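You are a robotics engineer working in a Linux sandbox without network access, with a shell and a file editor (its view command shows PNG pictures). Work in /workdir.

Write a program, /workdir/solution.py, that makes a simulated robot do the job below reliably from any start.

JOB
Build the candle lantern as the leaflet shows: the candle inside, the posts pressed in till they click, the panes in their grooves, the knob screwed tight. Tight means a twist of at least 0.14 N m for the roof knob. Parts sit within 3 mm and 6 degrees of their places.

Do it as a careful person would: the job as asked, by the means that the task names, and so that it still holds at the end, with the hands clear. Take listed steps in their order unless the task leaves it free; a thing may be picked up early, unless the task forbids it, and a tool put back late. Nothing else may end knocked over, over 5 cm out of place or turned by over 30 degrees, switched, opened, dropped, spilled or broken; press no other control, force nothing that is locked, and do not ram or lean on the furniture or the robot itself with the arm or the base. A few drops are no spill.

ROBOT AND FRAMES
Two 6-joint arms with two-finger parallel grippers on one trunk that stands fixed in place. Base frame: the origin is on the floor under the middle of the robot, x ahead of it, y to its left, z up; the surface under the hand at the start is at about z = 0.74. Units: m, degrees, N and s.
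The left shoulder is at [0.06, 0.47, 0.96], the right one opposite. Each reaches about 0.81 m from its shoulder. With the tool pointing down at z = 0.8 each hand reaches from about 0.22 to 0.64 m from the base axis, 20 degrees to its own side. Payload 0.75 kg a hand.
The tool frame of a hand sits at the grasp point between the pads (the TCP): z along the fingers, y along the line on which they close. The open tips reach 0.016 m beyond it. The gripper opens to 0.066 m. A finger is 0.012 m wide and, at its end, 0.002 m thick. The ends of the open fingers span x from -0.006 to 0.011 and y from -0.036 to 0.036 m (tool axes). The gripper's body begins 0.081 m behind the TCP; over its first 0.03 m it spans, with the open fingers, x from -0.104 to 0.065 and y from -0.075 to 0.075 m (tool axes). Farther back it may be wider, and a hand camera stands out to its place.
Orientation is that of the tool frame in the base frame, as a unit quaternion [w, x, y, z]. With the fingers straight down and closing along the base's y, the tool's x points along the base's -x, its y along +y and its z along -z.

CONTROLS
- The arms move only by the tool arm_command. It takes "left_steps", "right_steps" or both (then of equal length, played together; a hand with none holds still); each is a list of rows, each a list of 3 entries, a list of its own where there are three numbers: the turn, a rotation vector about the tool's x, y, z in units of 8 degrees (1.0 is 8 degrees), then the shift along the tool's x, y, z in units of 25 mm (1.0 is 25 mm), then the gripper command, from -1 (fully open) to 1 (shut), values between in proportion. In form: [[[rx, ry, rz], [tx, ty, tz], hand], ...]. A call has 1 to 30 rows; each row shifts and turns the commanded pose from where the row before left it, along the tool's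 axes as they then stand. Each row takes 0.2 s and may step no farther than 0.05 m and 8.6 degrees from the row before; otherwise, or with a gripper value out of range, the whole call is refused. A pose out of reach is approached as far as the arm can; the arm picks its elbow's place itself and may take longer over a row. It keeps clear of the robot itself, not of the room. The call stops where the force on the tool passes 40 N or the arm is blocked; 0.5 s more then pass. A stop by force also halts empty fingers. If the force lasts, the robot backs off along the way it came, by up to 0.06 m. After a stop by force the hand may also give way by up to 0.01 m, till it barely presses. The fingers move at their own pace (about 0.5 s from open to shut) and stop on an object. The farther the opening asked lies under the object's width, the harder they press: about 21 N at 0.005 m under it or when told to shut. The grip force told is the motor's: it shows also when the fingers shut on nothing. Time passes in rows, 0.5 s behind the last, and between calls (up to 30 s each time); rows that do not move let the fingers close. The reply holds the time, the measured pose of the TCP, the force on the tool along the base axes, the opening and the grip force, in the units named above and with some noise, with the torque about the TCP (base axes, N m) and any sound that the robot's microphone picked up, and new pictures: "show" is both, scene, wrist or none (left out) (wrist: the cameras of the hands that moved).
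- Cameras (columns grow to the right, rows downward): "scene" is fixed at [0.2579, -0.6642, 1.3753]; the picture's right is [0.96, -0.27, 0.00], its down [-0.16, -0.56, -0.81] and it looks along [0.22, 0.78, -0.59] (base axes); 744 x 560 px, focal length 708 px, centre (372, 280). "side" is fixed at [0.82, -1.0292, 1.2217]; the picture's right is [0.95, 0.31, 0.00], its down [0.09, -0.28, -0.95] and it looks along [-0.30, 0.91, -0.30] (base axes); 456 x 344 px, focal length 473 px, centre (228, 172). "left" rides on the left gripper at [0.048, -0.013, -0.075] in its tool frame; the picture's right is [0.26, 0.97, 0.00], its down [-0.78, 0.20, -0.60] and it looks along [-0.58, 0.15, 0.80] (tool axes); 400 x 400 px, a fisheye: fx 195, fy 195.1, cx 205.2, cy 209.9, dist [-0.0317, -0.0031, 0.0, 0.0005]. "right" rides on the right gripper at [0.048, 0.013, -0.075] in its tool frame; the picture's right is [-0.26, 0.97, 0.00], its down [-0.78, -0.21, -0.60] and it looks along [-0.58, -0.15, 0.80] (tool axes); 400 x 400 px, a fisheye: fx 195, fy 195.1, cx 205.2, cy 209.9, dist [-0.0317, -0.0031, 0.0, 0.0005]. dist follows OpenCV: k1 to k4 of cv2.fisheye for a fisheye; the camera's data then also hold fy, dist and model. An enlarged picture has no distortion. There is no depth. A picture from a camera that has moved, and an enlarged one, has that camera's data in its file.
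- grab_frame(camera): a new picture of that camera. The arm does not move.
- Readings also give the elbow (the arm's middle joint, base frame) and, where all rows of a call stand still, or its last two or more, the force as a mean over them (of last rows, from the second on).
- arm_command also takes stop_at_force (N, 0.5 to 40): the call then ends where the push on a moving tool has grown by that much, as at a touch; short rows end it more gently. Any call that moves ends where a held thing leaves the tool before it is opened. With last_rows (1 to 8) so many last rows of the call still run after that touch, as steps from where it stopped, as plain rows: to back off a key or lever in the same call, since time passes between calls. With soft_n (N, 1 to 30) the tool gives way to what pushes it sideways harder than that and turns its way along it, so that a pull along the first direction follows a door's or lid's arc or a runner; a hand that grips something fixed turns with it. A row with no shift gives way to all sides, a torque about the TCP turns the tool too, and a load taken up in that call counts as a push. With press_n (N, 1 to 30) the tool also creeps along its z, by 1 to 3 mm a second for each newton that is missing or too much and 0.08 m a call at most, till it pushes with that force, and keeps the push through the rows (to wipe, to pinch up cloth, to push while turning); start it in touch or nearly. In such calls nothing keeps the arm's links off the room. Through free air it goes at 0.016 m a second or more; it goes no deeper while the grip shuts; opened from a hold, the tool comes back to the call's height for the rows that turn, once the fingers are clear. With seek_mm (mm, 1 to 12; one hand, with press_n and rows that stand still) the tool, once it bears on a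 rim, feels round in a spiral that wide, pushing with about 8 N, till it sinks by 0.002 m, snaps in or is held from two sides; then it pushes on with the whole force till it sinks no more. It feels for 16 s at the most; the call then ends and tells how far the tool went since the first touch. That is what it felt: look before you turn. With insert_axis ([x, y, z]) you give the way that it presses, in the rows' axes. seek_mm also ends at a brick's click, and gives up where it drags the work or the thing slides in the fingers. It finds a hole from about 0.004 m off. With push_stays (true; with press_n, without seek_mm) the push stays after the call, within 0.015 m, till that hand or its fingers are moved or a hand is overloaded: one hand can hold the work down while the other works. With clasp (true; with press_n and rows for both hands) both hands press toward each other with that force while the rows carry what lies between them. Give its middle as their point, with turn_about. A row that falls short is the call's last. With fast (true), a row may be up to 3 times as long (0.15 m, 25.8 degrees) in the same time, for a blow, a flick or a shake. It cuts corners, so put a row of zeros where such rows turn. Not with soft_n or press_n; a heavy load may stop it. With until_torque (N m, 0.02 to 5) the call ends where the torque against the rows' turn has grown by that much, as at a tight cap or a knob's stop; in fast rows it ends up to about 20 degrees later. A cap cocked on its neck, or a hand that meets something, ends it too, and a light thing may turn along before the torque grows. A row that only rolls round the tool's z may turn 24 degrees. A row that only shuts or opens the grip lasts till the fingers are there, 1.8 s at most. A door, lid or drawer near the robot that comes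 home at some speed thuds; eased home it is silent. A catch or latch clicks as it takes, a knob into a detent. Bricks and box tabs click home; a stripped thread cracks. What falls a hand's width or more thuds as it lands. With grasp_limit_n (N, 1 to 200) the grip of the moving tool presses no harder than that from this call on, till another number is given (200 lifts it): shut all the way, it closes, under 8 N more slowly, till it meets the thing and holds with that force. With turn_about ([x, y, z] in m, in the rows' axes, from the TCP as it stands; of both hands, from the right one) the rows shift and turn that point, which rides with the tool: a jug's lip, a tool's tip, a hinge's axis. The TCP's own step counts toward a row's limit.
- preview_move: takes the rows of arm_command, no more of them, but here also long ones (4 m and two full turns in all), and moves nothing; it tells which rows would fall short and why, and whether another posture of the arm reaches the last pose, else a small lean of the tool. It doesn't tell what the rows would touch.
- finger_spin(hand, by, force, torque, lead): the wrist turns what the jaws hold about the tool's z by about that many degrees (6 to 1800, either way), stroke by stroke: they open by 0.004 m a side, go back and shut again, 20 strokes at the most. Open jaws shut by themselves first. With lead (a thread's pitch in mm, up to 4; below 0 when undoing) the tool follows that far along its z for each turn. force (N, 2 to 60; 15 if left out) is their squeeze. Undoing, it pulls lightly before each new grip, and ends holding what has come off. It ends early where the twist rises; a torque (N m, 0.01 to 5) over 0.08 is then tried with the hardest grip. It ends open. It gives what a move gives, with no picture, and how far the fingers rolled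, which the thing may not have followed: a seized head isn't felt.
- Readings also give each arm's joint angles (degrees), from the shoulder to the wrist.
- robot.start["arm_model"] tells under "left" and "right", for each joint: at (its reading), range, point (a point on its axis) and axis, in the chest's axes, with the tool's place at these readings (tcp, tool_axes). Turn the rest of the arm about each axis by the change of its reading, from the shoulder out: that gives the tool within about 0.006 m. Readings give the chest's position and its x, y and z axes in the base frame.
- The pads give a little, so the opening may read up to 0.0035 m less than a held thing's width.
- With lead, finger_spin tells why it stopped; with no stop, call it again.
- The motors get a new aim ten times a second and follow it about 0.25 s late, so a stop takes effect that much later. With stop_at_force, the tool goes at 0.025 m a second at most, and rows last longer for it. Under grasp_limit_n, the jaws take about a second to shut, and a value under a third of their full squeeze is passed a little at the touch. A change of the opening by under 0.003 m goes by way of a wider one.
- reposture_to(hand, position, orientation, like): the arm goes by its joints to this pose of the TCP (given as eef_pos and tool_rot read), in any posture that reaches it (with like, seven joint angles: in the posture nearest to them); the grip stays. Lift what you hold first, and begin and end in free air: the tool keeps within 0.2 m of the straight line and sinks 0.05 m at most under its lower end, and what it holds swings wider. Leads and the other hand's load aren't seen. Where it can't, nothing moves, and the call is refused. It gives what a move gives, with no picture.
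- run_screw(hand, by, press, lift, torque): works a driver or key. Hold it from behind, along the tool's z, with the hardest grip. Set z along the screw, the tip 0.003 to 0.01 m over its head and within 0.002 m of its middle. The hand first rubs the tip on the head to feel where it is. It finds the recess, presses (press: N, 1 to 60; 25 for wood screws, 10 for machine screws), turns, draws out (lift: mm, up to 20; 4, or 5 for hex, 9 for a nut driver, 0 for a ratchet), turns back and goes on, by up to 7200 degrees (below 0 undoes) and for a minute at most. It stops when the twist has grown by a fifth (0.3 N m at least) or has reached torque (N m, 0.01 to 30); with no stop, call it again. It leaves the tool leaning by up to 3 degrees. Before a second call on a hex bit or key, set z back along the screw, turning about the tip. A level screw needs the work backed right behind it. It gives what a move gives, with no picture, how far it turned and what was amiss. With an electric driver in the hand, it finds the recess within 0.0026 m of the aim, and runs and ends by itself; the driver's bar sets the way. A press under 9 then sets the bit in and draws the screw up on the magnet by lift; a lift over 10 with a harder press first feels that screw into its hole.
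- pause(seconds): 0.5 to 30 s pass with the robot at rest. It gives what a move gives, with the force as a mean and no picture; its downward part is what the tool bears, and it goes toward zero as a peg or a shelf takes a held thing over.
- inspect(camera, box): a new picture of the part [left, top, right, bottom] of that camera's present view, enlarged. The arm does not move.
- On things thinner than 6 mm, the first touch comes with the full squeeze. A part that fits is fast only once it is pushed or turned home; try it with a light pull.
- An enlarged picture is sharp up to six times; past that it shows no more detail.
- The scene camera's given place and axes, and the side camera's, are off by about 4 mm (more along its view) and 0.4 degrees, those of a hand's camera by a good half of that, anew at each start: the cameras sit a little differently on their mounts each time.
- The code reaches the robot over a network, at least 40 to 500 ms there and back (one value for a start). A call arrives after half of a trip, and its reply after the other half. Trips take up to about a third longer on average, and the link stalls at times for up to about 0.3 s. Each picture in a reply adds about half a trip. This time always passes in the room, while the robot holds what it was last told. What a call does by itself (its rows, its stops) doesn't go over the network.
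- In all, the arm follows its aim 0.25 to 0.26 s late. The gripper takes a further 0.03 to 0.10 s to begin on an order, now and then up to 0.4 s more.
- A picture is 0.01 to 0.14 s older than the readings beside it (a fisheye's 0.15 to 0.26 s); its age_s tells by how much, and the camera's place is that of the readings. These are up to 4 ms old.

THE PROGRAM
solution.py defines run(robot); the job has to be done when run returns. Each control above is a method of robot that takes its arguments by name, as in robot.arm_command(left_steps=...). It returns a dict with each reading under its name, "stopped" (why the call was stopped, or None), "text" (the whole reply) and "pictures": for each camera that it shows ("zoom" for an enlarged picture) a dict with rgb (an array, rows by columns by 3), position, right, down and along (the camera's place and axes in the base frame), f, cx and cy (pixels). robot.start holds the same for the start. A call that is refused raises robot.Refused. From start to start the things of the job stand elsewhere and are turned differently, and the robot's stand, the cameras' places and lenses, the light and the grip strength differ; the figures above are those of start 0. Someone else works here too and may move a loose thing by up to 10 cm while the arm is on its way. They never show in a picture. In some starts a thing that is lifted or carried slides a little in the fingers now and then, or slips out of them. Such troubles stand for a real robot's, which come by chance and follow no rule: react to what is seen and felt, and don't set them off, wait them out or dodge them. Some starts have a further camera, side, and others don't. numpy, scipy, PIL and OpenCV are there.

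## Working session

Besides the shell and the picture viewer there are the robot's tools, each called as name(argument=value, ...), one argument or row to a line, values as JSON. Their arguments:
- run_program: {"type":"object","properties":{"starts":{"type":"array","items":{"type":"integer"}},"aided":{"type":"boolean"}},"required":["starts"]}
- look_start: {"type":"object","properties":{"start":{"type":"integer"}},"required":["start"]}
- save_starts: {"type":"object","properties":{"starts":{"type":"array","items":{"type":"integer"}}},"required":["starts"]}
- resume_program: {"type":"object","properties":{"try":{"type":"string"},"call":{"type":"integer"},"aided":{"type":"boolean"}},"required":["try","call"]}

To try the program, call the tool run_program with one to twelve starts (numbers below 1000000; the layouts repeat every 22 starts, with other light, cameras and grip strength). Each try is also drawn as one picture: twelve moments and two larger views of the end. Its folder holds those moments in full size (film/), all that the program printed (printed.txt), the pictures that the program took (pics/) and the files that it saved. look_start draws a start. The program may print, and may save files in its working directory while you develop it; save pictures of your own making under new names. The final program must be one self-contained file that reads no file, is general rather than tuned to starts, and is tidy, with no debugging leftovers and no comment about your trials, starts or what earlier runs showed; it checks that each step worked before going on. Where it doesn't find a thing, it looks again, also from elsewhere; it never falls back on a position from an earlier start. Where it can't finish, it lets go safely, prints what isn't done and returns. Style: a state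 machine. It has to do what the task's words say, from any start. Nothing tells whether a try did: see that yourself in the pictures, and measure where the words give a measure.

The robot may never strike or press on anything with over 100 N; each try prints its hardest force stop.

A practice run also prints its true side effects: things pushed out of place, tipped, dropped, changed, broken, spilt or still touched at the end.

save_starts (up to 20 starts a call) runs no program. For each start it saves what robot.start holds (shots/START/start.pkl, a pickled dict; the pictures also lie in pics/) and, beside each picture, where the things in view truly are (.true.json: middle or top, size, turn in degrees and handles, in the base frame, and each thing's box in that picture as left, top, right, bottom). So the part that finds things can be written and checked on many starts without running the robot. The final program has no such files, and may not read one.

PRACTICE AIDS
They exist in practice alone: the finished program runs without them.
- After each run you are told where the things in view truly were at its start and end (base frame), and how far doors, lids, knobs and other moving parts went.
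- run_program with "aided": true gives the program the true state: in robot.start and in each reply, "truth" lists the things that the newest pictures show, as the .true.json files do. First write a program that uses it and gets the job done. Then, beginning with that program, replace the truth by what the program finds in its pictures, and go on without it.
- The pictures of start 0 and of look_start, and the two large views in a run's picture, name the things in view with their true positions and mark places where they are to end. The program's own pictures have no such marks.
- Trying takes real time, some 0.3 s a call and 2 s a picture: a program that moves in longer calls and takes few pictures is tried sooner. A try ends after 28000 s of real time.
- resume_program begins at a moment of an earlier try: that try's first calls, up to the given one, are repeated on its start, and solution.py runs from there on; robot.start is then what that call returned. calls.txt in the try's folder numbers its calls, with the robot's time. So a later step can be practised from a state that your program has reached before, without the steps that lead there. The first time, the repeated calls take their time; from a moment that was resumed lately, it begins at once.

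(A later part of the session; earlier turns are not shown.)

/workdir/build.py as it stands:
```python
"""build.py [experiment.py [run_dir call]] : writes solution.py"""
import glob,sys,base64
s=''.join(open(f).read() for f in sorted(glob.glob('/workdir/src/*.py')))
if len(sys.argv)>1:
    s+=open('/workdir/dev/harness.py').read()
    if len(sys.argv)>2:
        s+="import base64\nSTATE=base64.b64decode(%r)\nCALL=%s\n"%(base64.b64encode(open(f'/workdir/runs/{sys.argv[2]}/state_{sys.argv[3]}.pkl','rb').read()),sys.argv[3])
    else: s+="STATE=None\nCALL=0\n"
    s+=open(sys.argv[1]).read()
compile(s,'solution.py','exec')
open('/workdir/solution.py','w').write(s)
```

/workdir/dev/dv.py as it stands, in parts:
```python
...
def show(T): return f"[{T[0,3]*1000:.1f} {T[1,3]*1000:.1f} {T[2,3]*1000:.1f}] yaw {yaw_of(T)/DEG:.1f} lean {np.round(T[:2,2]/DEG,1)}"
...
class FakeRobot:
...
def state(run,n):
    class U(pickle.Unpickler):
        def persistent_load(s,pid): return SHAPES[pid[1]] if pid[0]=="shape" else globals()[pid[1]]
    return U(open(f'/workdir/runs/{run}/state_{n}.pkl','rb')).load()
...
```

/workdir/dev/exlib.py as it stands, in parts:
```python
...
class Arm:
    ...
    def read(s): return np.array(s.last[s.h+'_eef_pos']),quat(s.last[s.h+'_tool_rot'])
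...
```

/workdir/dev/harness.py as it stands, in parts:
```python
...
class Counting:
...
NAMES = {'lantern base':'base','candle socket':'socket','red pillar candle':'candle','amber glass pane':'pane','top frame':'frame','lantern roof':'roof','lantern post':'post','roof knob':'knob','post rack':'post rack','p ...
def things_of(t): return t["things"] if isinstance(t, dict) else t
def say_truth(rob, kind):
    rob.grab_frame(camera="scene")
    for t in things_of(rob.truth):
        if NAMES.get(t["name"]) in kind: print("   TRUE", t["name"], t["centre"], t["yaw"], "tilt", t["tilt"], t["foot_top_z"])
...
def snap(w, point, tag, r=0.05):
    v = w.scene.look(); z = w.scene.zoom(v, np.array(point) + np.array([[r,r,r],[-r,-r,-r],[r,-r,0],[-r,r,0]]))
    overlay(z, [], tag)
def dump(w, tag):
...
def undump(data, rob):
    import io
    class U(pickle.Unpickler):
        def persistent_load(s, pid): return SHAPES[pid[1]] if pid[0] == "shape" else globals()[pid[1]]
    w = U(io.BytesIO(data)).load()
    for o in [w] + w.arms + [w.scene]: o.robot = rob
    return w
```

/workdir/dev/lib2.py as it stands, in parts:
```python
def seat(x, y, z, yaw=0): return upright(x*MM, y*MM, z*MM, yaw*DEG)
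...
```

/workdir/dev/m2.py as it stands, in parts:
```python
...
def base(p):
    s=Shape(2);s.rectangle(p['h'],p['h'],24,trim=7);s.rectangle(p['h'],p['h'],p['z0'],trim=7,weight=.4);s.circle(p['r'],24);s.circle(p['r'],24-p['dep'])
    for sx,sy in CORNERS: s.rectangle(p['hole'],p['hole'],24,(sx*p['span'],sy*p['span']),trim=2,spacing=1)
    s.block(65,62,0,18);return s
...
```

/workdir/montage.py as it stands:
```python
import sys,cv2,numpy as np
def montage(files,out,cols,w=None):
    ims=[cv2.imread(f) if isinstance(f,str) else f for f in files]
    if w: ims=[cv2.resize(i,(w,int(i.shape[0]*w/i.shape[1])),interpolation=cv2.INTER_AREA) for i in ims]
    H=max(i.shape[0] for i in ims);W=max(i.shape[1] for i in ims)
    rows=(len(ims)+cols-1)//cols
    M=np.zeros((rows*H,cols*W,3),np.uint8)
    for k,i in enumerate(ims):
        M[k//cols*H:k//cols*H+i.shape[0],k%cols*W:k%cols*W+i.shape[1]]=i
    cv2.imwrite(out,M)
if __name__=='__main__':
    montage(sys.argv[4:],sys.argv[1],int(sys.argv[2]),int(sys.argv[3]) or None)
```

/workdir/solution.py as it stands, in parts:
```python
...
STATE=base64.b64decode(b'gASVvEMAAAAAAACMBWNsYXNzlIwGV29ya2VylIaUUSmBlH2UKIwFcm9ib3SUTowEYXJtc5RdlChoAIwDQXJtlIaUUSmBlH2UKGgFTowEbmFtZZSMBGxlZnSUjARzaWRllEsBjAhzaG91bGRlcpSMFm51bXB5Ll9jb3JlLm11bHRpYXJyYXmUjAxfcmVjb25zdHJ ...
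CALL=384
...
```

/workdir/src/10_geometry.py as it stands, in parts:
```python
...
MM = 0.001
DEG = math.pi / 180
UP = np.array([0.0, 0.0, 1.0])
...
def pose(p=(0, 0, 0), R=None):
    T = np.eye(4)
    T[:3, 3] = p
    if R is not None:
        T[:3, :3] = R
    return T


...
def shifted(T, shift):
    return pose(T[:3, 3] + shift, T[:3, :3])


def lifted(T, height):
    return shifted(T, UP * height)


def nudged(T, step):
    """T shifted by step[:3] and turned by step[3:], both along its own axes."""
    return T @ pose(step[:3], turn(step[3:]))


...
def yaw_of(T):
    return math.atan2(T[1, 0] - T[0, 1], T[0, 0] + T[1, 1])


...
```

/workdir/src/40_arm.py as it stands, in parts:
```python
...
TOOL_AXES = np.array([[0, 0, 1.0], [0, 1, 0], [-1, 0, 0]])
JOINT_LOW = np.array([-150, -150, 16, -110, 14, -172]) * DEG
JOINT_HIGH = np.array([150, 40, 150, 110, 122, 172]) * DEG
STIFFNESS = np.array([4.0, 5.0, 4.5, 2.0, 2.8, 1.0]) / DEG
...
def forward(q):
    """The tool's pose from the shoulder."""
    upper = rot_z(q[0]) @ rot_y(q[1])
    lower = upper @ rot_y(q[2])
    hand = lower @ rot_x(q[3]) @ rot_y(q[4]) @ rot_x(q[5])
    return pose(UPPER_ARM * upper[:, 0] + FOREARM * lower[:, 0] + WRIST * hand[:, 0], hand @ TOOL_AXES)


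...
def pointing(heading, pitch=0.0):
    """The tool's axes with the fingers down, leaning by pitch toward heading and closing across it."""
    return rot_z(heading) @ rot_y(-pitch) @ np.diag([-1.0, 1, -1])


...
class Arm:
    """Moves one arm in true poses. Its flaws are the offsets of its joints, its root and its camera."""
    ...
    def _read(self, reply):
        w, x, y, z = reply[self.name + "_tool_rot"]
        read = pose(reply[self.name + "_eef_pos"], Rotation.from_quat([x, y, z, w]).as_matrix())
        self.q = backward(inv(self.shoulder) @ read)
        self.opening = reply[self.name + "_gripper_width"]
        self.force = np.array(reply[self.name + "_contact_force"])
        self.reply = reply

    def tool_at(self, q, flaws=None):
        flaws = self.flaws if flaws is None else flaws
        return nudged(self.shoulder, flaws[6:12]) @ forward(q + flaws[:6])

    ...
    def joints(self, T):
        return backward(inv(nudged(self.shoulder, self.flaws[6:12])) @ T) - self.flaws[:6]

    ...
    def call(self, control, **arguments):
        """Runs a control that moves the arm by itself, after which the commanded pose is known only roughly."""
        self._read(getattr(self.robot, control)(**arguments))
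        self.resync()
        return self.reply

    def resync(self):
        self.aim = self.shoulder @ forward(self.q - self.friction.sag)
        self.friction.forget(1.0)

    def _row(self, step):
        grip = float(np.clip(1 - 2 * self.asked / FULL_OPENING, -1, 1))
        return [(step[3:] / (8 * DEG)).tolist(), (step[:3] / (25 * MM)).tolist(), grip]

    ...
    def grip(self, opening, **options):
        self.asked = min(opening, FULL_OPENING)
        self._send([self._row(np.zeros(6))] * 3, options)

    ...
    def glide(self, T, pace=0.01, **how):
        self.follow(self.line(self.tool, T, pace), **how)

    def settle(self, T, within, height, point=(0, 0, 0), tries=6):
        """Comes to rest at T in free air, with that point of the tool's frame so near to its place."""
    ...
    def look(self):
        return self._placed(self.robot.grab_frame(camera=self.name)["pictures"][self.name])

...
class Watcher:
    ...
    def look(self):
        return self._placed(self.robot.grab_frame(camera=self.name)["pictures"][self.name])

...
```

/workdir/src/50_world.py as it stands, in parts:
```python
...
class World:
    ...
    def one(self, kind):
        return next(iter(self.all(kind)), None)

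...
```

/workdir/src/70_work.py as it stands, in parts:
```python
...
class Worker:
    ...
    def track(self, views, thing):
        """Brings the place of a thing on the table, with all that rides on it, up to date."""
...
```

resume_program(
  try="runs/022_start2",
  call=384,
  aided=true,
)

```text
start 2: the program ran to its end; ended at 762 s after 55 calls; force stops 0; side effects: lantern knob is still touched; picture: runs/023_start2/film.png
truly, at the start (base frame, m): lantern base middle [0.442, 0.034, 0.752], turned 68.0 degrees; candle socket middle [0.299, -0.071, 0.748], turned 113.0 degrees; red pillar candle middle [0.295, -0.246, 0.771], turned -87.0 degrees; amber glass pane middle [0.532, 0.209, 0.796], turned -76.0 degrees; amber glass pane middle [0.574, 0.219, 0.796], turned -76.0 degrees; amber glass pane middle [0.613, 0.228, 0.796], turned -76.0 degrees; amber glass pane middle [0.649, 0.237, 0.796], turned -76.0 degrees; top frame middle [0.464, -0.138, 0.746], turned -1.0 degrees; lantern roof middle [0.615, -0.168, 0.772], turned -163.0 degrees; lantern post middle [0.3, 0.224, 0.809], turned -65.0 degrees; lantern post middle [0.325, 0.17, 0.809], turned -65.0 degrees; lantern post middle [0.355, 0.249, 0.809], turned -65.0 degrees; lantern post middle [0.38, 0.195, 0.809], turned -65.0 degrees; roof knob middle [0.645, 0.033, 0.751], turned -47.0 degrees; post rack middle [0.34, 0.209, 0.75], turned -65.0 degrees; pane rack middle [0.592, 0.223, 0.752], turned -76.0 degrees
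truly, at the end (base frame, m): lantern base middle [0.407, 0.049, 0.752], turned 85.0 degrees; candle socket middle [0.407, 0.05, 0.768], turned 119.0 degrees; red pillar candle middle [0.408, 0.051, 0.794], turned -5.0 degrees; amber glass pane middle [0.403, 0.006, 0.814], turned -5.0 degrees; amber glass pane middle [0.45, 0.046, 0.814], turned -95.0 degrees; amber glass pane middle [0.41, 0.093, 0.814], turned -5.0 degrees; top frame middle [0.407, 0.05, 0.872], turned 85.0 degrees; lantern roof middle [0.406, 0.051, 0.904], turned -95.0 degrees; lantern post middle [0.454, 0.09, 0.814], turned -4.0 degrees; lantern post middle [0.367, 0.097, 0.814], turned -95.0 degrees; lantern post middle [0.359, 0.009, 0.814], turned -95.0 degrees; lantern post middle [0.447, 0.002, 0.814], turned -5.0 degrees; roof knob middle [0.406, 0.052, 0.944], turned -123.0 degrees; post rack middle [0.339, 0.211, 0.75], turned -64.0 degrees; pane rack middle [0.592, 0.223, 0.752], turned -76.0 degrees; blue t-shirt middle [0.529, -0.8, 0.742], its own corners (two of the hem, then the upper outer ends) [[0.297, -0.966, 0.742], [0.297, -0.633, 0.742], [0.643, -0.547, 0.743], [0.644, -1.052, 0.743]], the middle of its top edge [0.731, -0.8, 0.742], 100% lying open
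plan 0.29 left [640.3 37.0 761.3] yaw -39.2 lean [ 28.6 -23.3] -> [519.2 374.3 761.3] yaw -80.0 lean [  6.4 -36.3]
   #389 arm_command: left hand out of reach, approached as far as the arm can: row 1 (row 1: joint 2 at its end (1 is at the shoulder); short by 0.009 m and 1.0 degrees)
   #391 arm_command: left hand out of reach, approached as far as the arm can: row 2 (row 2: joint 2 at its end (1 is at the shoulder); short by 0.008 m and 0.0 degrees)
   #392 arm_command: left hand out of reach, approached as far as the arm can: row 2 (row 2: joint 2 at its end (1 is at the shoulder); short by 0.007 m and 0.0 degrees)
   #393 arm_command: left hand out of reach, approached as far as the arm can: row 2 (row 2: joint 2 at its end (1 is at the shoulder); short by 0.005 m and 0.0 degrees)
take knob left miss [ 8.5 -6.9  2.4]
  opening 0.0252 28.0
  hold 0.82 85 [ 0.37  0.91 -0.32] [-0.   -0.15 -0.04]
[522.4 376.7 740.6] yaw -79.8 lean [ 0.5 -0.6]
   TRUE roof knob [0.525, 0.377, 0.751] -87.0 tilt 0 [0.74, 0.763]
== state 405 relayed t=713.9 cpu=1
plan knob 0.81 left [523.4 376.4 762.5] yaw 0.0 lean [0. 0.] -> [405.9 48.9 948.5] yaw 0.0 lean [0. 0.]
take knob left miss [ 1.5 -0.8  1. ]
  opening 0.0258 28.1
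  hold 0.89 91 [ 0.43  0.49 -0.11] [-0.03 -0.02 -0.  ] doubt [0.33 0.18 0.59] [0.3  0.47 0.3 ]
  base 0.84 250 [ 1.5  -0.49  0.  ] [ 0.    0.   -0.13]
   slid? 0.19 0.45 [ 0.83  0.71 -5.92] [-0.11  0.42  0.  ]
  hold 0.19 180 [ 1.32 -0.65 -1.19] [-0.03 -0.07  0.  ]
  settle [-0.59  0.75 -1.01] part off [ 0.92 -0.28 17.01] [ 0.11  0.59 -0.25]
  base 0.93 215 [0.2  0.41 0.  ] [0.   0.   0.08]
   slid? 0.66 0.56 [ 1.91  0.49 -2.74] [ 0.07  1.57 -0.  ]
  hold 0.66 186 [ 0.82  0.75 -0.93] [-0.03 -0.54 -0.  ]
  settle [-0.65  0.54 -4.72] part off [ 0.84 -0.08 17.72] [ 0.05 -0.43  0.08]
== state 432 hover t=755.6 cpu=2
  lower to 4.0 push None: [-1.68  0.36  7.05] [ 0.13 -0.18  0.05] F [-7.   9.2 -5.6] open 0.0259
  base 0.94 194 [0.88 1.04 0.  ] [ 0.    0.   -0.21]
  hold 0.89 92 [ 0.8   0.82 -0.31] [-0.03 -0.14 -0.  ] off [-0.44  0.23  6.43] [0.27 0.19 0.26]
  lower to 4.0 push 5: [-1.28 -0.31  6.17] [-0.13 -0.33 -0.17] F [ 1.6 -2.8 -2. ] open 0.0259
  base 0.93 194 [0.2  0.53 0.  ] [ 0.   0.  -0.1]
  hold 0.88 92 [ 0.3   1.17 -0.42] [-0.03 -0.09 -0.  ] off [-0.14 -0.04  6.28] [-0.11 -0.28 -0.07]
   TRUE roof knob [0.406, 0.052, 0.944] -123.0 tilt 1 [0.933, 0.956]
== state 439 on stud t=760.6 cpu=2
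```

```bash
cd /workdir && cut -c1-190 runs/023_start2/printed.txt | head -8; python3 montage.py tmp/a.png 3 600 runs/023_start2/v00*.jpg
```

```text
plan 0.29 left [640.3 37.0 761.3] yaw -39.2 lean [ 28.6 -23.3] -> [519.2 374.3 761.3] yaw -80.0 lean [  6.4 -36.3]
   #389 arm_command: left hand out of reach, approached as far as the arm can: row 1 (row 1: joint 2 at its end (1 is at the shoulder); short by 0.009 m and 1.0 degrees)
   #391 arm_command: left hand out of reach, approached as far as the arm can: row 2 (row 2: joint 2 at its end (1 is at the shoulder); short by 0.008 m and 0.0 degrees)
   #392 arm_command: left hand out of reach, approached as far as the arm can: row 2 (row 2: joint 2 at its end (1 is at the shoulder); short by 0.007 m and 0.0 degrees)
   #393 arm_command: left hand out of reach, approached as far as the arm can: row 2 (row 2: joint 2 at its end (1 is at the shoulder); short by 0.005 m and 0.0 degrees)
take knob left miss [ 8.5 -6.9  2.4]
  opening 0.0252 28.0
  hold 0.82 85 [ 0.37  0.91 -0.32] [-0.   -0.15 -0.04]
```

View /workdir/tmp/a.png

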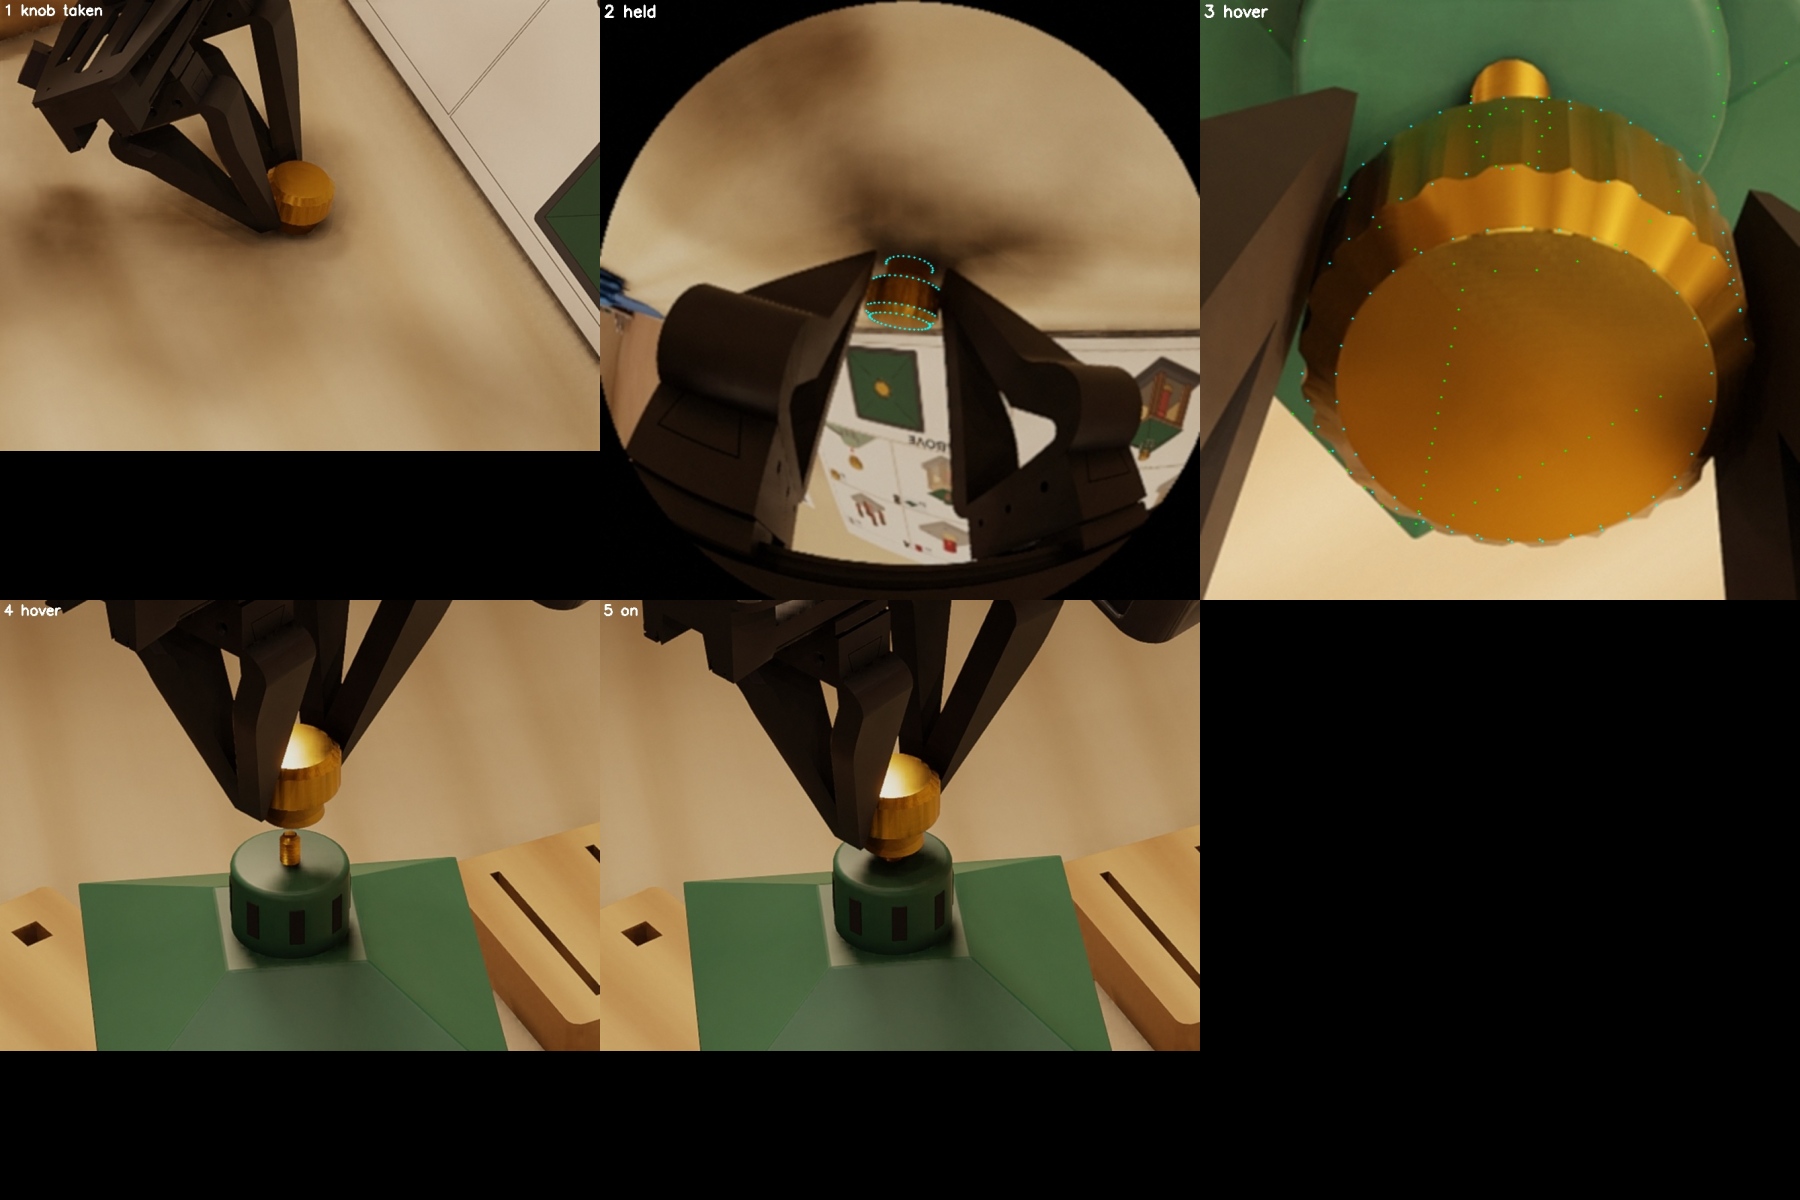

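```bash
cd /workdir && cat > dev/t.py <<'E'
exec(open('/workdir/dev/dv.py').read())
r=FakeRobot(2);m=r.start['arm_model']['left']
for j in (m['joints'] if 'joints' in m else m): print(j if not isinstance(j,str) else (j,m[j]))
a=Arm(r,'left');print(a.q/DEG,r.start['left_joint angles'])
w=state('023_start2',405);a=w.arms[0]
T=pose((.6403,.037,.7613),pointing(-39.2*DEG,40*DEG));print(a.joints(T)/DEG, a.joints(shifted(T,(-.0085,.0069,-.0024)))/DEG)
E
python3 dev/t.py; grep -n "389\|391\|393" runs/023_start2/calls.txt | cut -c1-300
cp dev/lib2.py dev/x8.py && cat >> dev/x8.py <<'E'
def run(robot):
    rob = Counting(robot); rob.n = CALL; w = undump(STATE, rob); W = w.world; base = W.one("base"); arm = w.arms[0]; t = arm.held; local = seat(0, 0, 186)
    print(arm.q/DEG)
    for k in range(4):
        r = arm.call("finger_spin", hand="left", by=540, force=15, torque=0.2, lead=1.0)
        print(r["text"][-600:] if k == 0 else "", r["stopped"], show(arm.tool), arm.q/DEG, arm.opening); say_truth(rob, ["knob", "roof"]); snap(w, base.T[:3, 3] + UP*.2, "spun", .03)
E
python3 build.py dev/x8.py 023_start2 439
```

```text
('at', [19.59, -9.52, 0.0, 102.28, -0.06, 87.96, 19.58])
('range', [[-175.0, 175.0], [-104.0, 70.0], [0.0, 0.0], [2.0, 178.0], [-175.0, 175.0], [-105.0, 126.0], [-175.0, 175.0]])
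('point', [[0.06, 0.47, -0.048], [0.06, 0.47, 0.0], [0.06, 0.47, 0.0], [0.0686, 0.4669, 0.3057], [0.2568, 0.4, 0.2961], [0.3509, 0.3665, 0.2912], [0.3497, 0.367, 0.1865]])
('axis', [[0.0, 0.0, -1.0], [0.3353, 0.9421, 0.0], [0.0, 0.0, 0.0], [0.3353, 0.9421, 0.0], [-0.941, 0.3349, 0.0483], [0.3353, 0.9421, 0.0011], [0.0116, -0.0053, 0.9999]])
('slides', [False, False, False, False, False, False, False])
('tcp', [0.3487, 0.3675, 0.0915])
('tool_axes', [[-0.9999, -0.0006, 0.0108], [-0.0006, 1.0, 0.0053], [-0.0108, 0.0053, -0.9999]])
[-19.6271 -88.359   91.0966   0.1308  87.9178 -19.7472] [19.6, -9.5, 0.0, 102.3, -0.1, 88.0, 19.6]
[-36.1531  -5.4272  20.0448  -3.8444  33.8263   3.849 ] [-36.0975  -9.862   29.6476  -4.3812  28.6706   4.5088]
210:210 389.8 s arm_command
389:389 688.1 s arm_command
391:391 690.8 s arm_command
393:393 692.9 s arm_command
```

resume_program(
  try="runs/023_start2",
  call=439,
  aided=true,
)

```text
start 2: the program ran to its end; ended at 883 s after 16 calls; force stops 0; side effects: none; picture: runs/024_start2/film.png
truly, at the start (base frame, m): lantern base middle [0.442, 0.034, 0.752], turned 68.0 degrees; candle socket middle [0.299, -0.071, 0.748], turned 113.0 degrees; red pillar candle middle [0.295, -0.246, 0.771], turned -87.0 degrees; amber glass pane middle [0.532, 0.209, 0.796], turned -76.0 degrees; amber glass pane middle [0.574, 0.219, 0.796], turned -76.0 degrees; amber glass pane middle [0.613, 0.228, 0.796], turned -76.0 degrees; amber glass pane middle [0.649, 0.237, 0.796], turned -76.0 degrees; top frame middle [0.464, -0.138, 0.746], turned -1.0 degrees; lantern roof middle [0.615, -0.168, 0.772], turned -163.0 degrees; lantern post middle [0.3, 0.224, 0.809], turned -65.0 degrees; lantern post middle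 [0.325, 0.17, 0.809], turned -65.0 degrees; lantern post middle [0.355, 0.249, 0.809], turned -65.0 degrees; lantern post middle [0.38, 0.195, 0.809], turned -65.0 degrees; roof knob middle [0.645, 0.033, 0.751], turned -47.0 degrees; post rack middle [0.34, 0.209, 0.75], turned -65.0 degrees; pane rack middle [0.592, 0.223, 0.752], turned -76.0 degrees
truly, at the end (base frame, m): lantern base middle [0.407, 0.05, 0.752], turned 85.0 degrees; candle socket middle [0.407, 0.05, 0.768], turned 119.0 degrees; red pillar candle middle [0.408, 0.051, 0.794], turned -5.0 degrees; amber glass pane middle [0.403, 0.006, 0.814], turned -5.0 degrees; amber glass pane middle [0.45, 0.046, 0.814], turned -95.0 degrees; amber glass pane middle [0.364, 0.053, 0.814], turned -95.0 degrees; amber glass pane middle [0.41, 0.093, 0.814], turned -5.0 degrees; top frame middle [0.406, 0.05, 0.872], turned 85.0 degrees; lantern roof middle [0.406, 0.051, 0.903], turned -95.0 degrees; lantern post middle [0.454, 0.09, 0.814], turned -4.0 degrees; lantern post middle [0.367, 0.097, 0.814], turned -95.0 degrees; lantern post middle [0.359, 0.009, 0.814], turned -95.0 degrees; lantern post middle [0.447, 0.002, 0.814], turned -5.0 degrees; roof knob middle [0.406, 0.051, 0.943], turned -3.0 degrees; post rack middle [0.339, 0.211, 0.75], turned -64.0 degrees; pane rack middle [0.592, 0.223, 0.752], turned -76.0 degrees
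[-50.6643 -38.5661  38.4355  -0.5401  88.515    3.0872]
   #440 finger_spin: fingers rolled: 172.0 | strokes: 5 | stopped: the arm has no room for the strokes
ce: 14.5
left_joint angles: [50.8, 40.2, 0.0, 49.9, 0.3, 88.4, -166.6]
left_elbow: [0.2119, 0.2857, 1.1512]
right_eef_pos: [0.2493, -0.6967, 0.998]
right_tool_rot: [0.008, 0.414, 0.91, 0.02]
right_contact_force: [-0.2, -0.2, 0.3]
right_torque: [-0.02, -0.01, -0.02]
right_gripper_width: 0.0517
right_gripper_force: 0.0
right_joint angles: [-51.9, -10.5, 0.0, 113.6, 2.6, 77.2, -3.6]
right_elbow: [0.0634, -0.471, 1.2657]
chest position: [-0.0, -0.0001, 0.96]
chest axes: [[1.0, 0.0, 0.0], [0.0, 1.0, 0.0], [0.0, 0.0, 1.0]]
fingers rolled: 172.0
strokes: 5
stopped: the arm has no room for the strokes the arm has no room for the strokes [402.0 52.1 952.5] yaw -52.2 lean [0.1 0.1] [-50.8095 -38.6749  38.8204  -0.3623  88.2749 166.6462] 0.026
   TRUE lantern roof [0.405, 0.051, 0.903] -95.0 tilt 0 [0.871, 0.935]
   TRUE roof knob [0.405, 0.051, 0.943] 66.0 tilt 0 [0.932, 0.955]
   #444 finger_spin: fingers rolled: 70.0 | strokes: 5 | stopped: the arm has no room for the strokes
 the arm has no room for the strokes [401.8 52.0 953.9] yaw -97.2 lean [0.1 0.1] [-50.8211 -38.7155  38.6266  -0.3931  88.4845 145.7356] 0.026
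   TRUE lantern roof [0.406, 0.051, 0.903] -95.0 tilt 0 [0.871, 0.935]
   TRUE roof knob [0.406, 0.051, 0.943] -3.0 tilt 0 [0.932, 0.955]
   #448 finger_spin: stopped: the force on the tool changed by as much as was asked; the commanded pose is now the measured one | fingers rolled: 0.0 | strokes: 0
 the force on the tool changed by as much as was asked; the commanded pose is now the measured one [401.4 51.8 984.3] yaw -148.4 lean [-0.8 -0. ] [-50.583  -37.4813  30.5785  -1.1872  95.8087 153.0747] 0.0657
   TRUE lantern roof [0.406, 0.051, 0.903] -95.0 tilt 0 [0.871, 0.935]
   TRUE roof knob [0.406, 0.051, 0.943] -3.0 tilt 0 [0.932, 0.955]
   #452 finger_spin: fingers rolled: 0.0 | strokes: 0 | stopped: the jaws are shut, and hold nothing
 the jaws are shut, and hold nothing [401.5 52.2 981.9] yaw 180.0 lean [-0.7  0.2] [-50.6405 -37.6023  31.2556  -0.9334  95.306  153.0539] 0.0001
   TRUE lantern roof [0.406, 0.051, 0.903] -95.0 tilt 0 [0.871, 0.935]
   TRUE roof knob [0.406, 0.051, 0.943] -3.0 tilt 0 [0.932, 0.955]
```

```bash
cd /workdir && sed -i 's/JOINT_LOW = np.array(\[-150, -150, 16, -110, 14, -172\])/JOINT_LOW = np.array([-150, -150, 16, -110, 14, -170])/; s/JOINT_HIGH = np.array(\[150, 40, 150, 110, 122, 172\])/JOINT_HIGH = np.array([150, -9.5, 150, 110, 122, 170])/' src/40_arm.py && grep -n "^JOINT" src/40_arm.py
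cp dev/lib2.py dev/x8.py && cat >> dev/x8.py <<'E'
def run(robot):
    rob = Counting(robot); rob.n = CALL; w = undump(STATE, rob); W = w.world; base = W.one("base"); arm = w.arms[0]; t = arm.held; local = seat(0, 0, 186)
    def roll(to, step, **o):
        n = max(1, math.ceil(abs(to*DEG - arm.q[5]) / (step*DEG))); d = (to*DEG - arm.q[5]) / n
        rows = [arm._row(np.r_[0, 0, 0, 0, 0, d])]*n
        r = rob.arm_command(left_steps=rows, **o); arm._read(r); arm.aim = nudged(arm.aim, np.r_[0, 0, 0, 0, 0, d*n])
        if r["stopped"]: arm.aim = arm.shoulder @ forward(arm.q)
        print("  roll", to, show(arm.tool), "q5 %.1f" % (arm.q[5]/DEG), "F", r["left_contact_force"], "M", r["left_torque"], arm.opening, r["left_gripper_force"], "t", r["t"])
        return r["stopped"]
    print(show(arm.tool))
    for k in range(8):
        if roll(160, 20, until_torque=0.1): say_truth(rob, ["knob", "roof"]); break
        say_truth(rob, ["knob"])
        arm.grip(0.040); roll(-160, 23)
        f = w.track([arm.look()], base)
        axis = (base.T @ local)[:3, 3]; T = arm.tool; goal = pose((axis[0], axis[1], T[2, 3] - (0.001 if k < 5 else 0)), pointing(yaw_of(T @ pose(R=np.diag([-1, 1, -1])))))
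        print("  settle", arm.settle(goal, 0.8*MM, 1*MM, tries=2)*1000)
        arm.grip(0.0, grasp_limit_n=12); dump(w, "stroke")
    dump(w, "snug")
E
python3 build.py dev/x8.py 023_start2 439
```

```text
7:JOINT_LOW = np.array([-150, -150, 16, -110, 14, -170]) * DEG
8:JOINT_HIGH = np.array([150, -9.5, 150, 110, 122, 170]) * DEG
```

resume_program(
  try="runs/023_start2",
  call=439,
  aided=true,
)

```text
start 2: the program ran to its end; ended at 862 s after 53 calls; force stops 0; side effects: lantern knob is still touched; picture: runs/025_start2/film.png
truly, at the start (base frame, m): lantern base middle [0.442, 0.034, 0.752], turned 68.0 degrees; candle socket middle [0.299, -0.071, 0.748], turned 113.0 degrees; red pillar candle middle [0.295, -0.246, 0.771], turned -87.0 degrees; amber glass pane middle [0.532, 0.209, 0.796], turned -76.0 degrees; amber glass pane middle [0.574, 0.219, 0.796], turned -76.0 degrees; amber glass pane middle [0.613, 0.228, 0.796], turned -76.0 degrees; amber glass pane middle [0.649, 0.237, 0.796], turned -76.0 degrees; top frame middle [0.464, -0.138, 0.746], turned -1.0 degrees; lantern roof middle [0.615, -0.168, 0.772], turned -163.0 degrees; lantern post middle [0.3, 0.224, 0.809], turned -65.0 degrees; lantern post middle [0.325, 0.17, 0.809], turned -65.0 degrees; lantern post middle [0.355, 0.249, 0.809], turned -65.0 degrees; lantern post middle [0.38, 0.195, 0.809], turned -65.0 degrees; roof knob middle [0.645, 0.033, 0.751], turned -47.0 degrees; post rack middle [0.34, 0.209, 0.75], turned -65.0 degrees; pane rack middle [0.592, 0.223, 0.752], turned -76.0 degrees
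truly, at the end (base frame, m): lantern base middle [0.407, 0.049, 0.752], turned 85.0 degrees; candle socket middle [0.407, 0.05, 0.768], turned 119.0 degrees; red pillar candle middle [0.408, 0.051, 0.794], turned -5.0 degrees; amber glass pane middle [0.403, 0.006, 0.814], turned -5.0 degrees; amber glass pane middle [0.45, 0.046, 0.814], turned -95.0 degrees; amber glass pane middle [0.41, 0.093, 0.814], turned -5.0 degrees; top frame middle [0.407, 0.049, 0.872], turned 86.0 degrees; lantern roof middle [0.407, 0.049, 0.903], turned -93.0 degrees; lantern post middle [0.454, 0.09, 0.814], turned -4.0 degrees; lantern post middle [0.367, 0.097, 0.814], turned -95.0 degrees; lantern post middle [0.359, 0.009, 0.814], turned -95.0 degrees; lantern post middle [0.447, 0.002, 0.814], turned -5.0 degrees; roof knob middle [0.407, 0.049, 0.938], turned -106.0 degrees; post rack middle [0.339, 0.211, 0.75], turned -64.0 degrees; pane rack middle [0.592, 0.223, 0.752], turned -76.0 degrees; blue t-shirt middle [0.529, -0.8, 0.742], its own corners (two of the hem, then the upper outer ends) [[0.297, -0.966, 0.742], [0.297, -0.633, 0.742], [0.643, -0.547, 0.743], [0.644, -1.052, 0.743]], the middle of its top edge [0.731, -0.8, 0.742], 100% lying open
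 -159.5 F [-0.7, 0.8, -0.2] M [0.02, -0.03, 0.03] 0.0394 0.1 t 785.5
  settle [-0.723   0.3342 -3.3828]
== state 455 stroke t=790.8 cpu=1
  roll 160 [404.3 50.1 957.7] yaw 118.7 lean [ 0.2 -0.2] q5 159.3 F [-0.2, 1.3, 0.2] M [0.14, 0.19, 0.06] 0.0257 10.8 t 796.6
   TRUE roof knob [0.406, 0.05, 0.943] 165.0 tilt 1 [0.931, 0.955]
  roll -160 [404.6 49.8 958.3] yaw 145.6 lean [ 0.3 -0.4] q5 -159.5 F [-2.7, 2.7, -1.5] M [0.04, -0.08, 0.0] 0.0398 0.0 t 801.9
  settle [ 0.3191 -0.2997  0.1519]
== state 463 stroke t=807.1 cpu=1
  roll 160 [404.7 50.2 959.8] yaw 61.2 lean [ 0. -0.] q5 159.5 F [1.4, -2.9, 1.2] M [0.22, 0.17, 0.03] 0.0262 10.3 t 811.5
   TRUE roof knob [0.407, 0.05, 0.942] -154.0 tilt 0 [0.931, 0.954]
  roll -160 [404.3 50.4 958.3] yaw 38.1 lean [0.  0.1] q5 -159.6 F [-2.8, 3.4, -0.9] M [0.05, -0.09, 0.02] 0.0402 0.0 t 816.6
  settle [-0.2307 -0.1273 -0.9956]
== state 471 stroke t=821.9 cpu=1
  roll 160 [405.3 49.6 958.1] yaw 18.4 lean [-0.  -0.2] q5 159.5 F [5.3, -6.6, 0.2] M [0.16, 0.22, 0.03] 0.0259 10.5 t 827.3
   TRUE roof knob [0.407, 0.05, 0.94] -109.0 tilt 0 [0.929, 0.952]
  roll -160 [405.1 49.3 958.0] yaw 59.5 lean [-0.  -0.2] q5 -159.2 F [-1.2, 1.1, -1.7] M [-0.25, -0.14, 0.02] 0.0397 0.1 t 832.5
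  settle [ 0.3133  0.1696 -0.1172]
== state 478 stroke t=836.1 cpu=1
  roll 160 [404.4 50.3 958.3] yaw -38.8 lean [0.  0.1] q5 159.4 F [-2.0, 3.1, -0.1] M [0.11, 0.02, 0.04] 0.0262 10.8 t 840.4
   TRUE roof knob [0.407, 0.049, 0.94] -67.0 tilt 0 [0.928, 0.951]
  roll -160 [404.4 49.7 957.4] yaw 155.2 lean [ 0.1 -0.1] q5 -159.7 F [3.1, -3.0, 0.5] M [0.06, -0.05, 0.0] 0.0401 0.1 t 845.5
  settle [0.5547 0.178  0.    ]
== state 484 stroke t=847.8 cpu=1
  roll 160 [404.2 50.2 958.0] yaw 56.0 lean [ 0. -0.] q5 159.7 F [-8.6, 8.8, -5.2] M [-0.23, -0.17, 0.04] 0.026 9.8 t 852.1
   TRUE roof knob [0.407, 0.05, 0.94] -25.0 tilt 0 [0.928, 0.951]
  roll -160 [404.8 49.9 957.9] yaw 167.0 lean [ 0.1 -0.1] q5 -159.3 F [2.2, -3.3, 0.5] M [-0.06, 0.03, -0.03] 0.0402 0.1 t 857.3
  settle [0.0073 0.2752 0.    ]
== state 490 stroke t=859.6 cpu=1
   #491 arm_command: stopped in row 7 (left hand): the torque grew by the amount asked; the commanded pose is now the measured one
  roll 160 [404.8 50.1 957.7] yaw 8.9 lean [0.2 0. ] q5 -65.7 F [3.7, -4.3, 1.0] M [0.02, 0.03, -0.12] 0.0268 12.6 t 862.0
   TRUE lantern roof [0.407, 0.049, 0.903] -93.0 tilt 0 [0.871, 0.935]
   TRUE roof knob [0.407, 0.049, 0.938] -106.0 tilt 0 [0.926, 0.949]
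== state 492 snug t=862.0 cpu=1
```

```bash
cd /workdir && cut -c1-190 runs/025_start2/printed.txt | head -30
```

```text
[402.9 52.2 953.5] yaw -170.3 lean [-0. -0.]
  roll 160 [403.0 53.2 953.7] yaw 144.1 lean [-0.2  0.1] q5 159.6 F [6.1, -7.8, 2.0] M [0.09, -0.08, 0.03] 0.026 28.1 t 764.0
   TRUE roof knob [0.406, 0.052, 0.944] 79.0 tilt 1 [0.932, 0.956]
  roll -160 [402.5 54.1 952.4] yaw 159.5 lean [-0.3  0.4] q5 -159.7 F [4.5, -5.3, -0.3] M [-0.12, 0.0, -0.01] 0.0399 0.1 t 769.1
  settle [-0.4918  0.0634 -1.9096]
== state 447 stroke t=774.4 cpu=0
  roll 160 [404.0 51.8 954.9] yaw 134.5 lean [ 0.3 -0.2] q5 159.5 F [-6.2, 7.0, -6.1] M [-0.19, -0.22, -0.01] 0.0266 10.9 t 780.3
   TRUE roof knob [0.406, 0.051, 0.944] 123.0 tilt 2 [0.932, 0.956]
  roll -160 [404.0 51.5 954.8] yaw 175.1 lean [ 0.3 -0.3] q5 -159.5 F [-0.7, 0.8, -0.2] M [0.02, -0.03, 0.03] 0.0394 0.1 t 785.5
  settle [-0.723   0.3342 -3.3828]
== state 455 stroke t=790.8 cpu=1
  roll 160 [404.3 50.1 957.7] yaw 118.7 lean [ 0.2 -0.2] q5 159.3 F [-0.2, 1.3, 0.2] M [0.14, 0.19, 0.06] 0.0257 10.8 t 796.6
   TRUE roof knob [0.406, 0.05, 0.943] 165.0 tilt 1 [0.931, 0.955]
  roll -160 [404.6 49.8 958.3] yaw 145.6 lean [ 0.3 -0.4] q5 -159.5 F [-2.7, 2.7, -1.5] M [0.04, -0.08, 0.0] 0.0398 0.0 t 801.9
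  settle [ 0.3191 -0.2997  0.1519]
== state 463 stroke t=807.1 cpu=1
  roll 160 [404.7 50.2 959.8] yaw 61.2 lean [ 0. -0.] q5 159.5 F [1.4, -2.9, 1.2] M [0.22, 0.17, 0.03] 0.0262 10.3 t 811.5
   TRUE roof knob [0.407, 0.05, 0.942] -154.0 tilt 0 [0.931, 0.954]
  roll -160 [404.3 50.4 958.3] yaw 38.1 lean [0.  0.1] q5 -159.6 F [-2.8, 3.4, -0.9] M [0.05, -0.09, 0.02] 0.0402 0.0 t 816.6
  settle [-0.2307 -0.1273 -0.9956]
== state 471 stroke t=821.9 cpu=1
  roll 160 [405.3 49.6 958.1] yaw 18.4 lean [-0.  -0.2] q5 159.5 F [5.3, -6.6, 0.2] M [0.16, 0.22, 0.03] 0.0259 10.5 t 827.3
   TRUE roof knob [0.407, 0.05, 0.94] -109.0 tilt 0 [0.929, 0.952]
  roll -160 [405.1 49.3 958.0] yaw 59.5 lean [-0.  -0.2] q5 -159.2 F [-1.2, 1.1, -1.7] M [-0.25, -0.14, 0.02] 0.0397 0.1 t 832.5
  settle [ 0.3133  0.1696 -0.1172]
== state 478 stroke t=836.1 cpu=1
  roll 160 [404.4 50.3 958.3] yaw -38.8 lean [0.  0.1] q5 159.4 F [-2.0, 3.1, -0.1] M [0.11, 0.02, 0.04] 0.0262 10.8 t 840.4
   TRUE roof knob [0.407, 0.049, 0.94] -67.0 tilt 0 [0.928, 0.951]
  roll -160 [404.4 49.7 957.4] yaw 155.2 lean [ 0.1 -0.1] q5 -159.7 F [3.1, -3.0, 0.5] M [0.06, -0.05, 0.0] 0.0401 0.1 t 845.5
  settle [0.5547 0.178  0.    ]
```

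```bash
cd /workdir && cp dev/lib2.py dev/x9.py && cat >> dev/x9.py <<'E'
def run(robot):
    rob = Counting(robot); rob.n = CALL; w = undump(STATE, rob); W = w.world; base = W.one("base"); arm = w.arms[0]; t = arm.held; local = seat(0, 0, 186)
    def yaws():
        rob.grab_frame(camera="scene"); d = {NAMES.get(t["name"]): t for t in things_of(rob.truth)}
        return [d[k]["yaw"] for k in ("knob", "roof", "base")], d["knob"]["foot_top_z"][0]
    arm.resync(); arm.grip(0.040)
    axis = (base.T @ local)[:3, 3]; q = arm.q.copy(); q[5] = -100*DEG; T = arm.tool_at(q)
    goal = pose(axis + UP*0.0225, pointing(yaw_of(T @ pose(R=np.diag([-1, 1, -1])))))
    arm.glide(lifted(goal, .004), 0.03); print(arm.settle(goal, 0.8*MM, 1.5*MM, tries=3)*1000)
    arm.grip(0.0, grasp_limit_n=200); tot = 0; q0 = arm.q[5]
    for k in range(34):
        d = (1.0 if k < 14 else 2.0)*DEG; tot += d
        r = rob.arm_command(left_steps=[arm._row(np.r_[0, 0, 0, 0, 0, d])] + [arm._row(np.zeros(6))]*3); arm._read(r)
        print("cmd %.0f q5 %.1f" % (tot/DEG, (arm.q[5]-q0)/DEG), "M", r["left_torque"], r["left_gripper_force"], yaws())
E
python3 build.py dev/x9.py 025_start2 492
```

```text
(no output)
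```

resume_program(
  try="runs/025_start2",
  call=492,
  aided=true,
)

```text
start 2: the program ran to its end; ended at 930 s after 74 calls; force stops 0; side effects: lantern knob is still touched; picture: runs/026_start2/film.png
truly, at the start (base frame, m): lantern base middle [0.442, 0.034, 0.752], turned 68.0 degrees; candle socket middle [0.299, -0.071, 0.748], turned 113.0 degrees; red pillar candle middle [0.295, -0.246, 0.771], turned -87.0 degrees; amber glass pane middle [0.532, 0.209, 0.796], turned -76.0 degrees; amber glass pane middle [0.574, 0.219, 0.796], turned -76.0 degrees; amber glass pane middle [0.613, 0.228, 0.796], turned -76.0 degrees; amber glass pane middle [0.649, 0.237, 0.796], turned -76.0 degrees; top frame middle [0.464, -0.138, 0.746], turned -1.0 degrees; lantern roof middle [0.615, -0.168, 0.772], turned -163.0 degrees; lantern post middle [0.3, 0.224, 0.809], turned -65.0 degrees; lantern post middle [0.325, 0.17, 0.809], turned -65.0 degrees; lantern post middle [0.355, 0.249, 0.809], turned -65.0 degrees; lantern post middle [0.38, 0.195, 0.809], turned -65.0 degrees; roof knob middle [0.645, 0.033, 0.751], turned -47.0 degrees; post rack middle [0.34, 0.209, 0.75], turned -65.0 degrees; pane rack middle [0.592, 0.223, 0.752], turned -76.0 degrees
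truly, at the end (base frame, m): lantern base middle [0.407, 0.05, 0.752], turned 85.0 degrees; candle socket middle [0.408, 0.05, 0.768], turned 119.0 degrees; red pillar candle middle [0.408, 0.051, 0.794], turned -5.0 degrees; amber glass pane middle [0.403, 0.006, 0.814], turned -5.0 degrees; amber glass pane middle [0.411, 0.093, 0.814], turned -6.0 degrees; top frame middle [0.408, 0.049, 0.873], turned 84.0 degrees; lantern roof middle [0.408, 0.049, 0.904], turned -98.0 degrees; lantern post middle [0.455, 0.089, 0.814], turned -5.0 degrees; lantern post middle [0.368, 0.098, 0.814], turned -96.0 degrees; lantern post middle [0.359, 0.01, 0.814], turned -96.0 degrees; lantern post middle [0.447, 0.002, 0.814], turned -5.0 degrees; roof knob middle [0.409, 0.049, 0.938], turned -125.0 degrees; post rack middle [0.339, 0.211, 0.75], turned -64.0 degrees; pane rack middle [0.592, 0.223, 0.752], turned -76.0 degrees; blue t-shirt middle [0.529, -0.8, 0.742], its own corners (two of the hem, then the upper outer ends) [[0.297, -0.966, 0.742], [0.297, -0.633, 0.742], [0.643, -0.547, 0.743], [0.644, -1.052, 0.743]], the middle of its top edge [0.731, -0.8, 0.742], 100% lying open; leaflet middle [0.818, 0.07, 0.873], turned -88.0 degrees
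[-0.6937  0.2198 -2.0954]
cmd 1 q5 0.6 M [0.1, 0.24, 0.0] 28.2 ([-109.0, -95.0, 85.0], 0.926)
cmd 2 q5 1.1 M [-0.16, -0.24, 0.07] 28.0 ([-109.0, -95.0, 85.0], 0.926)
cmd 3 q5 1.9 M [0.1, 0.14, 0.11] 27.9 ([-110.0, -96.0, 85.0], 0.926)
cmd 4 q5 2.8 M [-0.13, -0.05, 0.19] 27.8 ([-111.0, -96.0, 85.0], 0.926)
cmd 5 q5 3.5 M [0.16, 0.12, 0.17] 28.3 ([-112.0, -96.0, 85.0], 0.926)
cmd 6 q5 4.3 M [-0.02, 0.01, 0.21] 27.8 ([-112.0, -97.0, 85.0], 0.926)
cmd 7 q5 5.3 M [-0.15, -0.03, 0.23] 27.5 ([-113.0, -97.0, 85.0], 0.926)
cmd 8 q5 6.4 M [0.05, 0.06, 0.25] 27.9 ([-114.0, -97.0, 85.0], 0.926)
cmd 9 q5 7.4 M [0.06, 0.05, 0.23] 28.1 ([-115.0, -97.0, 85.0], 0.926)
cmd 10 q5 8.3 M [0.03, 0.04, 0.24] 28.2 ([-116.0, -97.0, 85.0], 0.926)
cmd 11 q5 9.1 M [0.04, 0.06, 0.23] 27.9 ([-117.0, -97.0, 85.0], 0.926)
cmd 12 q5 10.1 M [0.06, 0.08, 0.26] 28.1 ([-118.0, -97.0, 85.0], 0.926)
cmd 13 q5 11.0 M [-0.1, -0.08, 0.29] 28.0 ([-119.0, -97.0, 85.0], 0.926)
cmd 14 q5 12.0 M [0.05, 0.07, 0.3] 28.0 ([-120.0, -97.0, 85.0], 0.926)
cmd 16 q5 13.9 M [-0.14, -0.14, 0.29] 27.8 ([-122.0, -97.0, 85.0], 0.926)
cmd 18 q5 16.1 M [-0.14, -0.11, 0.27] 27.7 ([-124.0, -97.0, 85.0], 0.926)
cmd 20 q5 18.0 M [0.05, 0.02, 0.27] 28.2 ([-125.0, -97.0, 85.0], 0.926)
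cmd 22 q5 20.3 M [0.09, 0.07, 0.26] 27.8 ([-125.0, -97.0, 85.0], 0.926)
cmd 24 q5 22.3 M [-0.07, -0.11, 0.21] 28.2 ([-125.0, -97.0, 85.0], 0.926)
cmd 26 q5 24.5 M [0.08, 0.12, 0.19] 28.1 ([-125.0, -97.0, 85.0], 0.926)
cmd 28 q5 26.7 M [0.11, 0.08, 0.14] 28.4 ([-125.0, -97.0, 85.0], 0.926)
cmd 30 q5 28.9 M [0.07, 0.11, 0.13] 28.1 ([-125.0, -97.0, 85.0], 0.926)
cmd 32 q5 31.1 M [0.16, 0.19, 0.11] 28.2 ([-125.0, -97.0, 85.0], 0.926)
cmd 34 q5 33.6 M [0.16, 0.21, 0.0] 28.1 ([-125.0, -97.0, 85.0], 0.926)
cmd 36 q5 35.3 M [0.17, 0.21, 0.0] 27.9 ([-125.0, -97.0, 85.0], 0.926)
cmd 38 q5 36.9 M [0.06, 0.08, 0.15] 27.9 ([-125.0, -97.0, 85.0], 0.926)
cmd 40 q5 38.2 M [0.04, -0.01, 0.23] 27.6 ([-125.0, -97.0, 85.0], 0.926)
cmd 42 q5 39.7 M [-0.12, -0.11, 0.3] 27.8 ([-125.0, -97.0, 85.0], 0.926)
cmd 44 q5 41.2 M [-0.18, -0.15, 0.39] 27.9 ([-125.0, -97.0, 85.0], 0.926)
cmd 46 q5 43.5 M [-0.22, -0.14, 0.39] 27.4 ([-125.0, -97.0, 85.0], 0.926)
cmd 48 q5 45.5 M [-0.11, -0.08, 0.34] 27.9 ([-125.0, -97.0, 85.0], 0.926)
cmd 50 q5 47.9 M [-0.07, -0.11, 0.3] 27.9 ([-125.0, -97.0, 85.0], 0.927)
cmd 52 q5 50.0 M [-0.17, -0.12, 0.3] 28.2 ([-125.0, -97.0, 85.0], 0.927)
cmd 54 q5 52.0 M [0.16, 0.28, 0.26] 27.8 ([-125.0, -98.0, 85.0], 0.927)
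```

```bash
cd /workdir && cut -c1-190 runs/026_start2/printed.txt | head -8
```

```text
[-0.6937  0.2198 -2.0954]
cmd 1 q5 0.6 M [0.1, 0.24, 0.0] 28.2 ([-109.0, -95.0, 85.0], 0.926)
cmd 2 q5 1.1 M [-0.16, -0.24, 0.07] 28.0 ([-109.0, -95.0, 85.0], 0.926)
cmd 3 q5 1.9 M [0.1, 0.14, 0.11] 27.9 ([-110.0, -96.0, 85.0], 0.926)
cmd 4 q5 2.8 M [-0.13, -0.05, 0.19] 27.8 ([-111.0, -96.0, 85.0], 0.926)
cmd 5 q5 3.5 M [0.16, 0.12, 0.17] 28.3 ([-112.0, -96.0, 85.0], 0.926)
cmd 6 q5 4.3 M [-0.02, 0.01, 0.21] 27.8 ([-112.0, -97.0, 85.0], 0.926)
cmd 7 q5 5.3 M [-0.15, -0.03, 0.23] 27.5 ([-113.0, -97.0, 85.0], 0.926)
```

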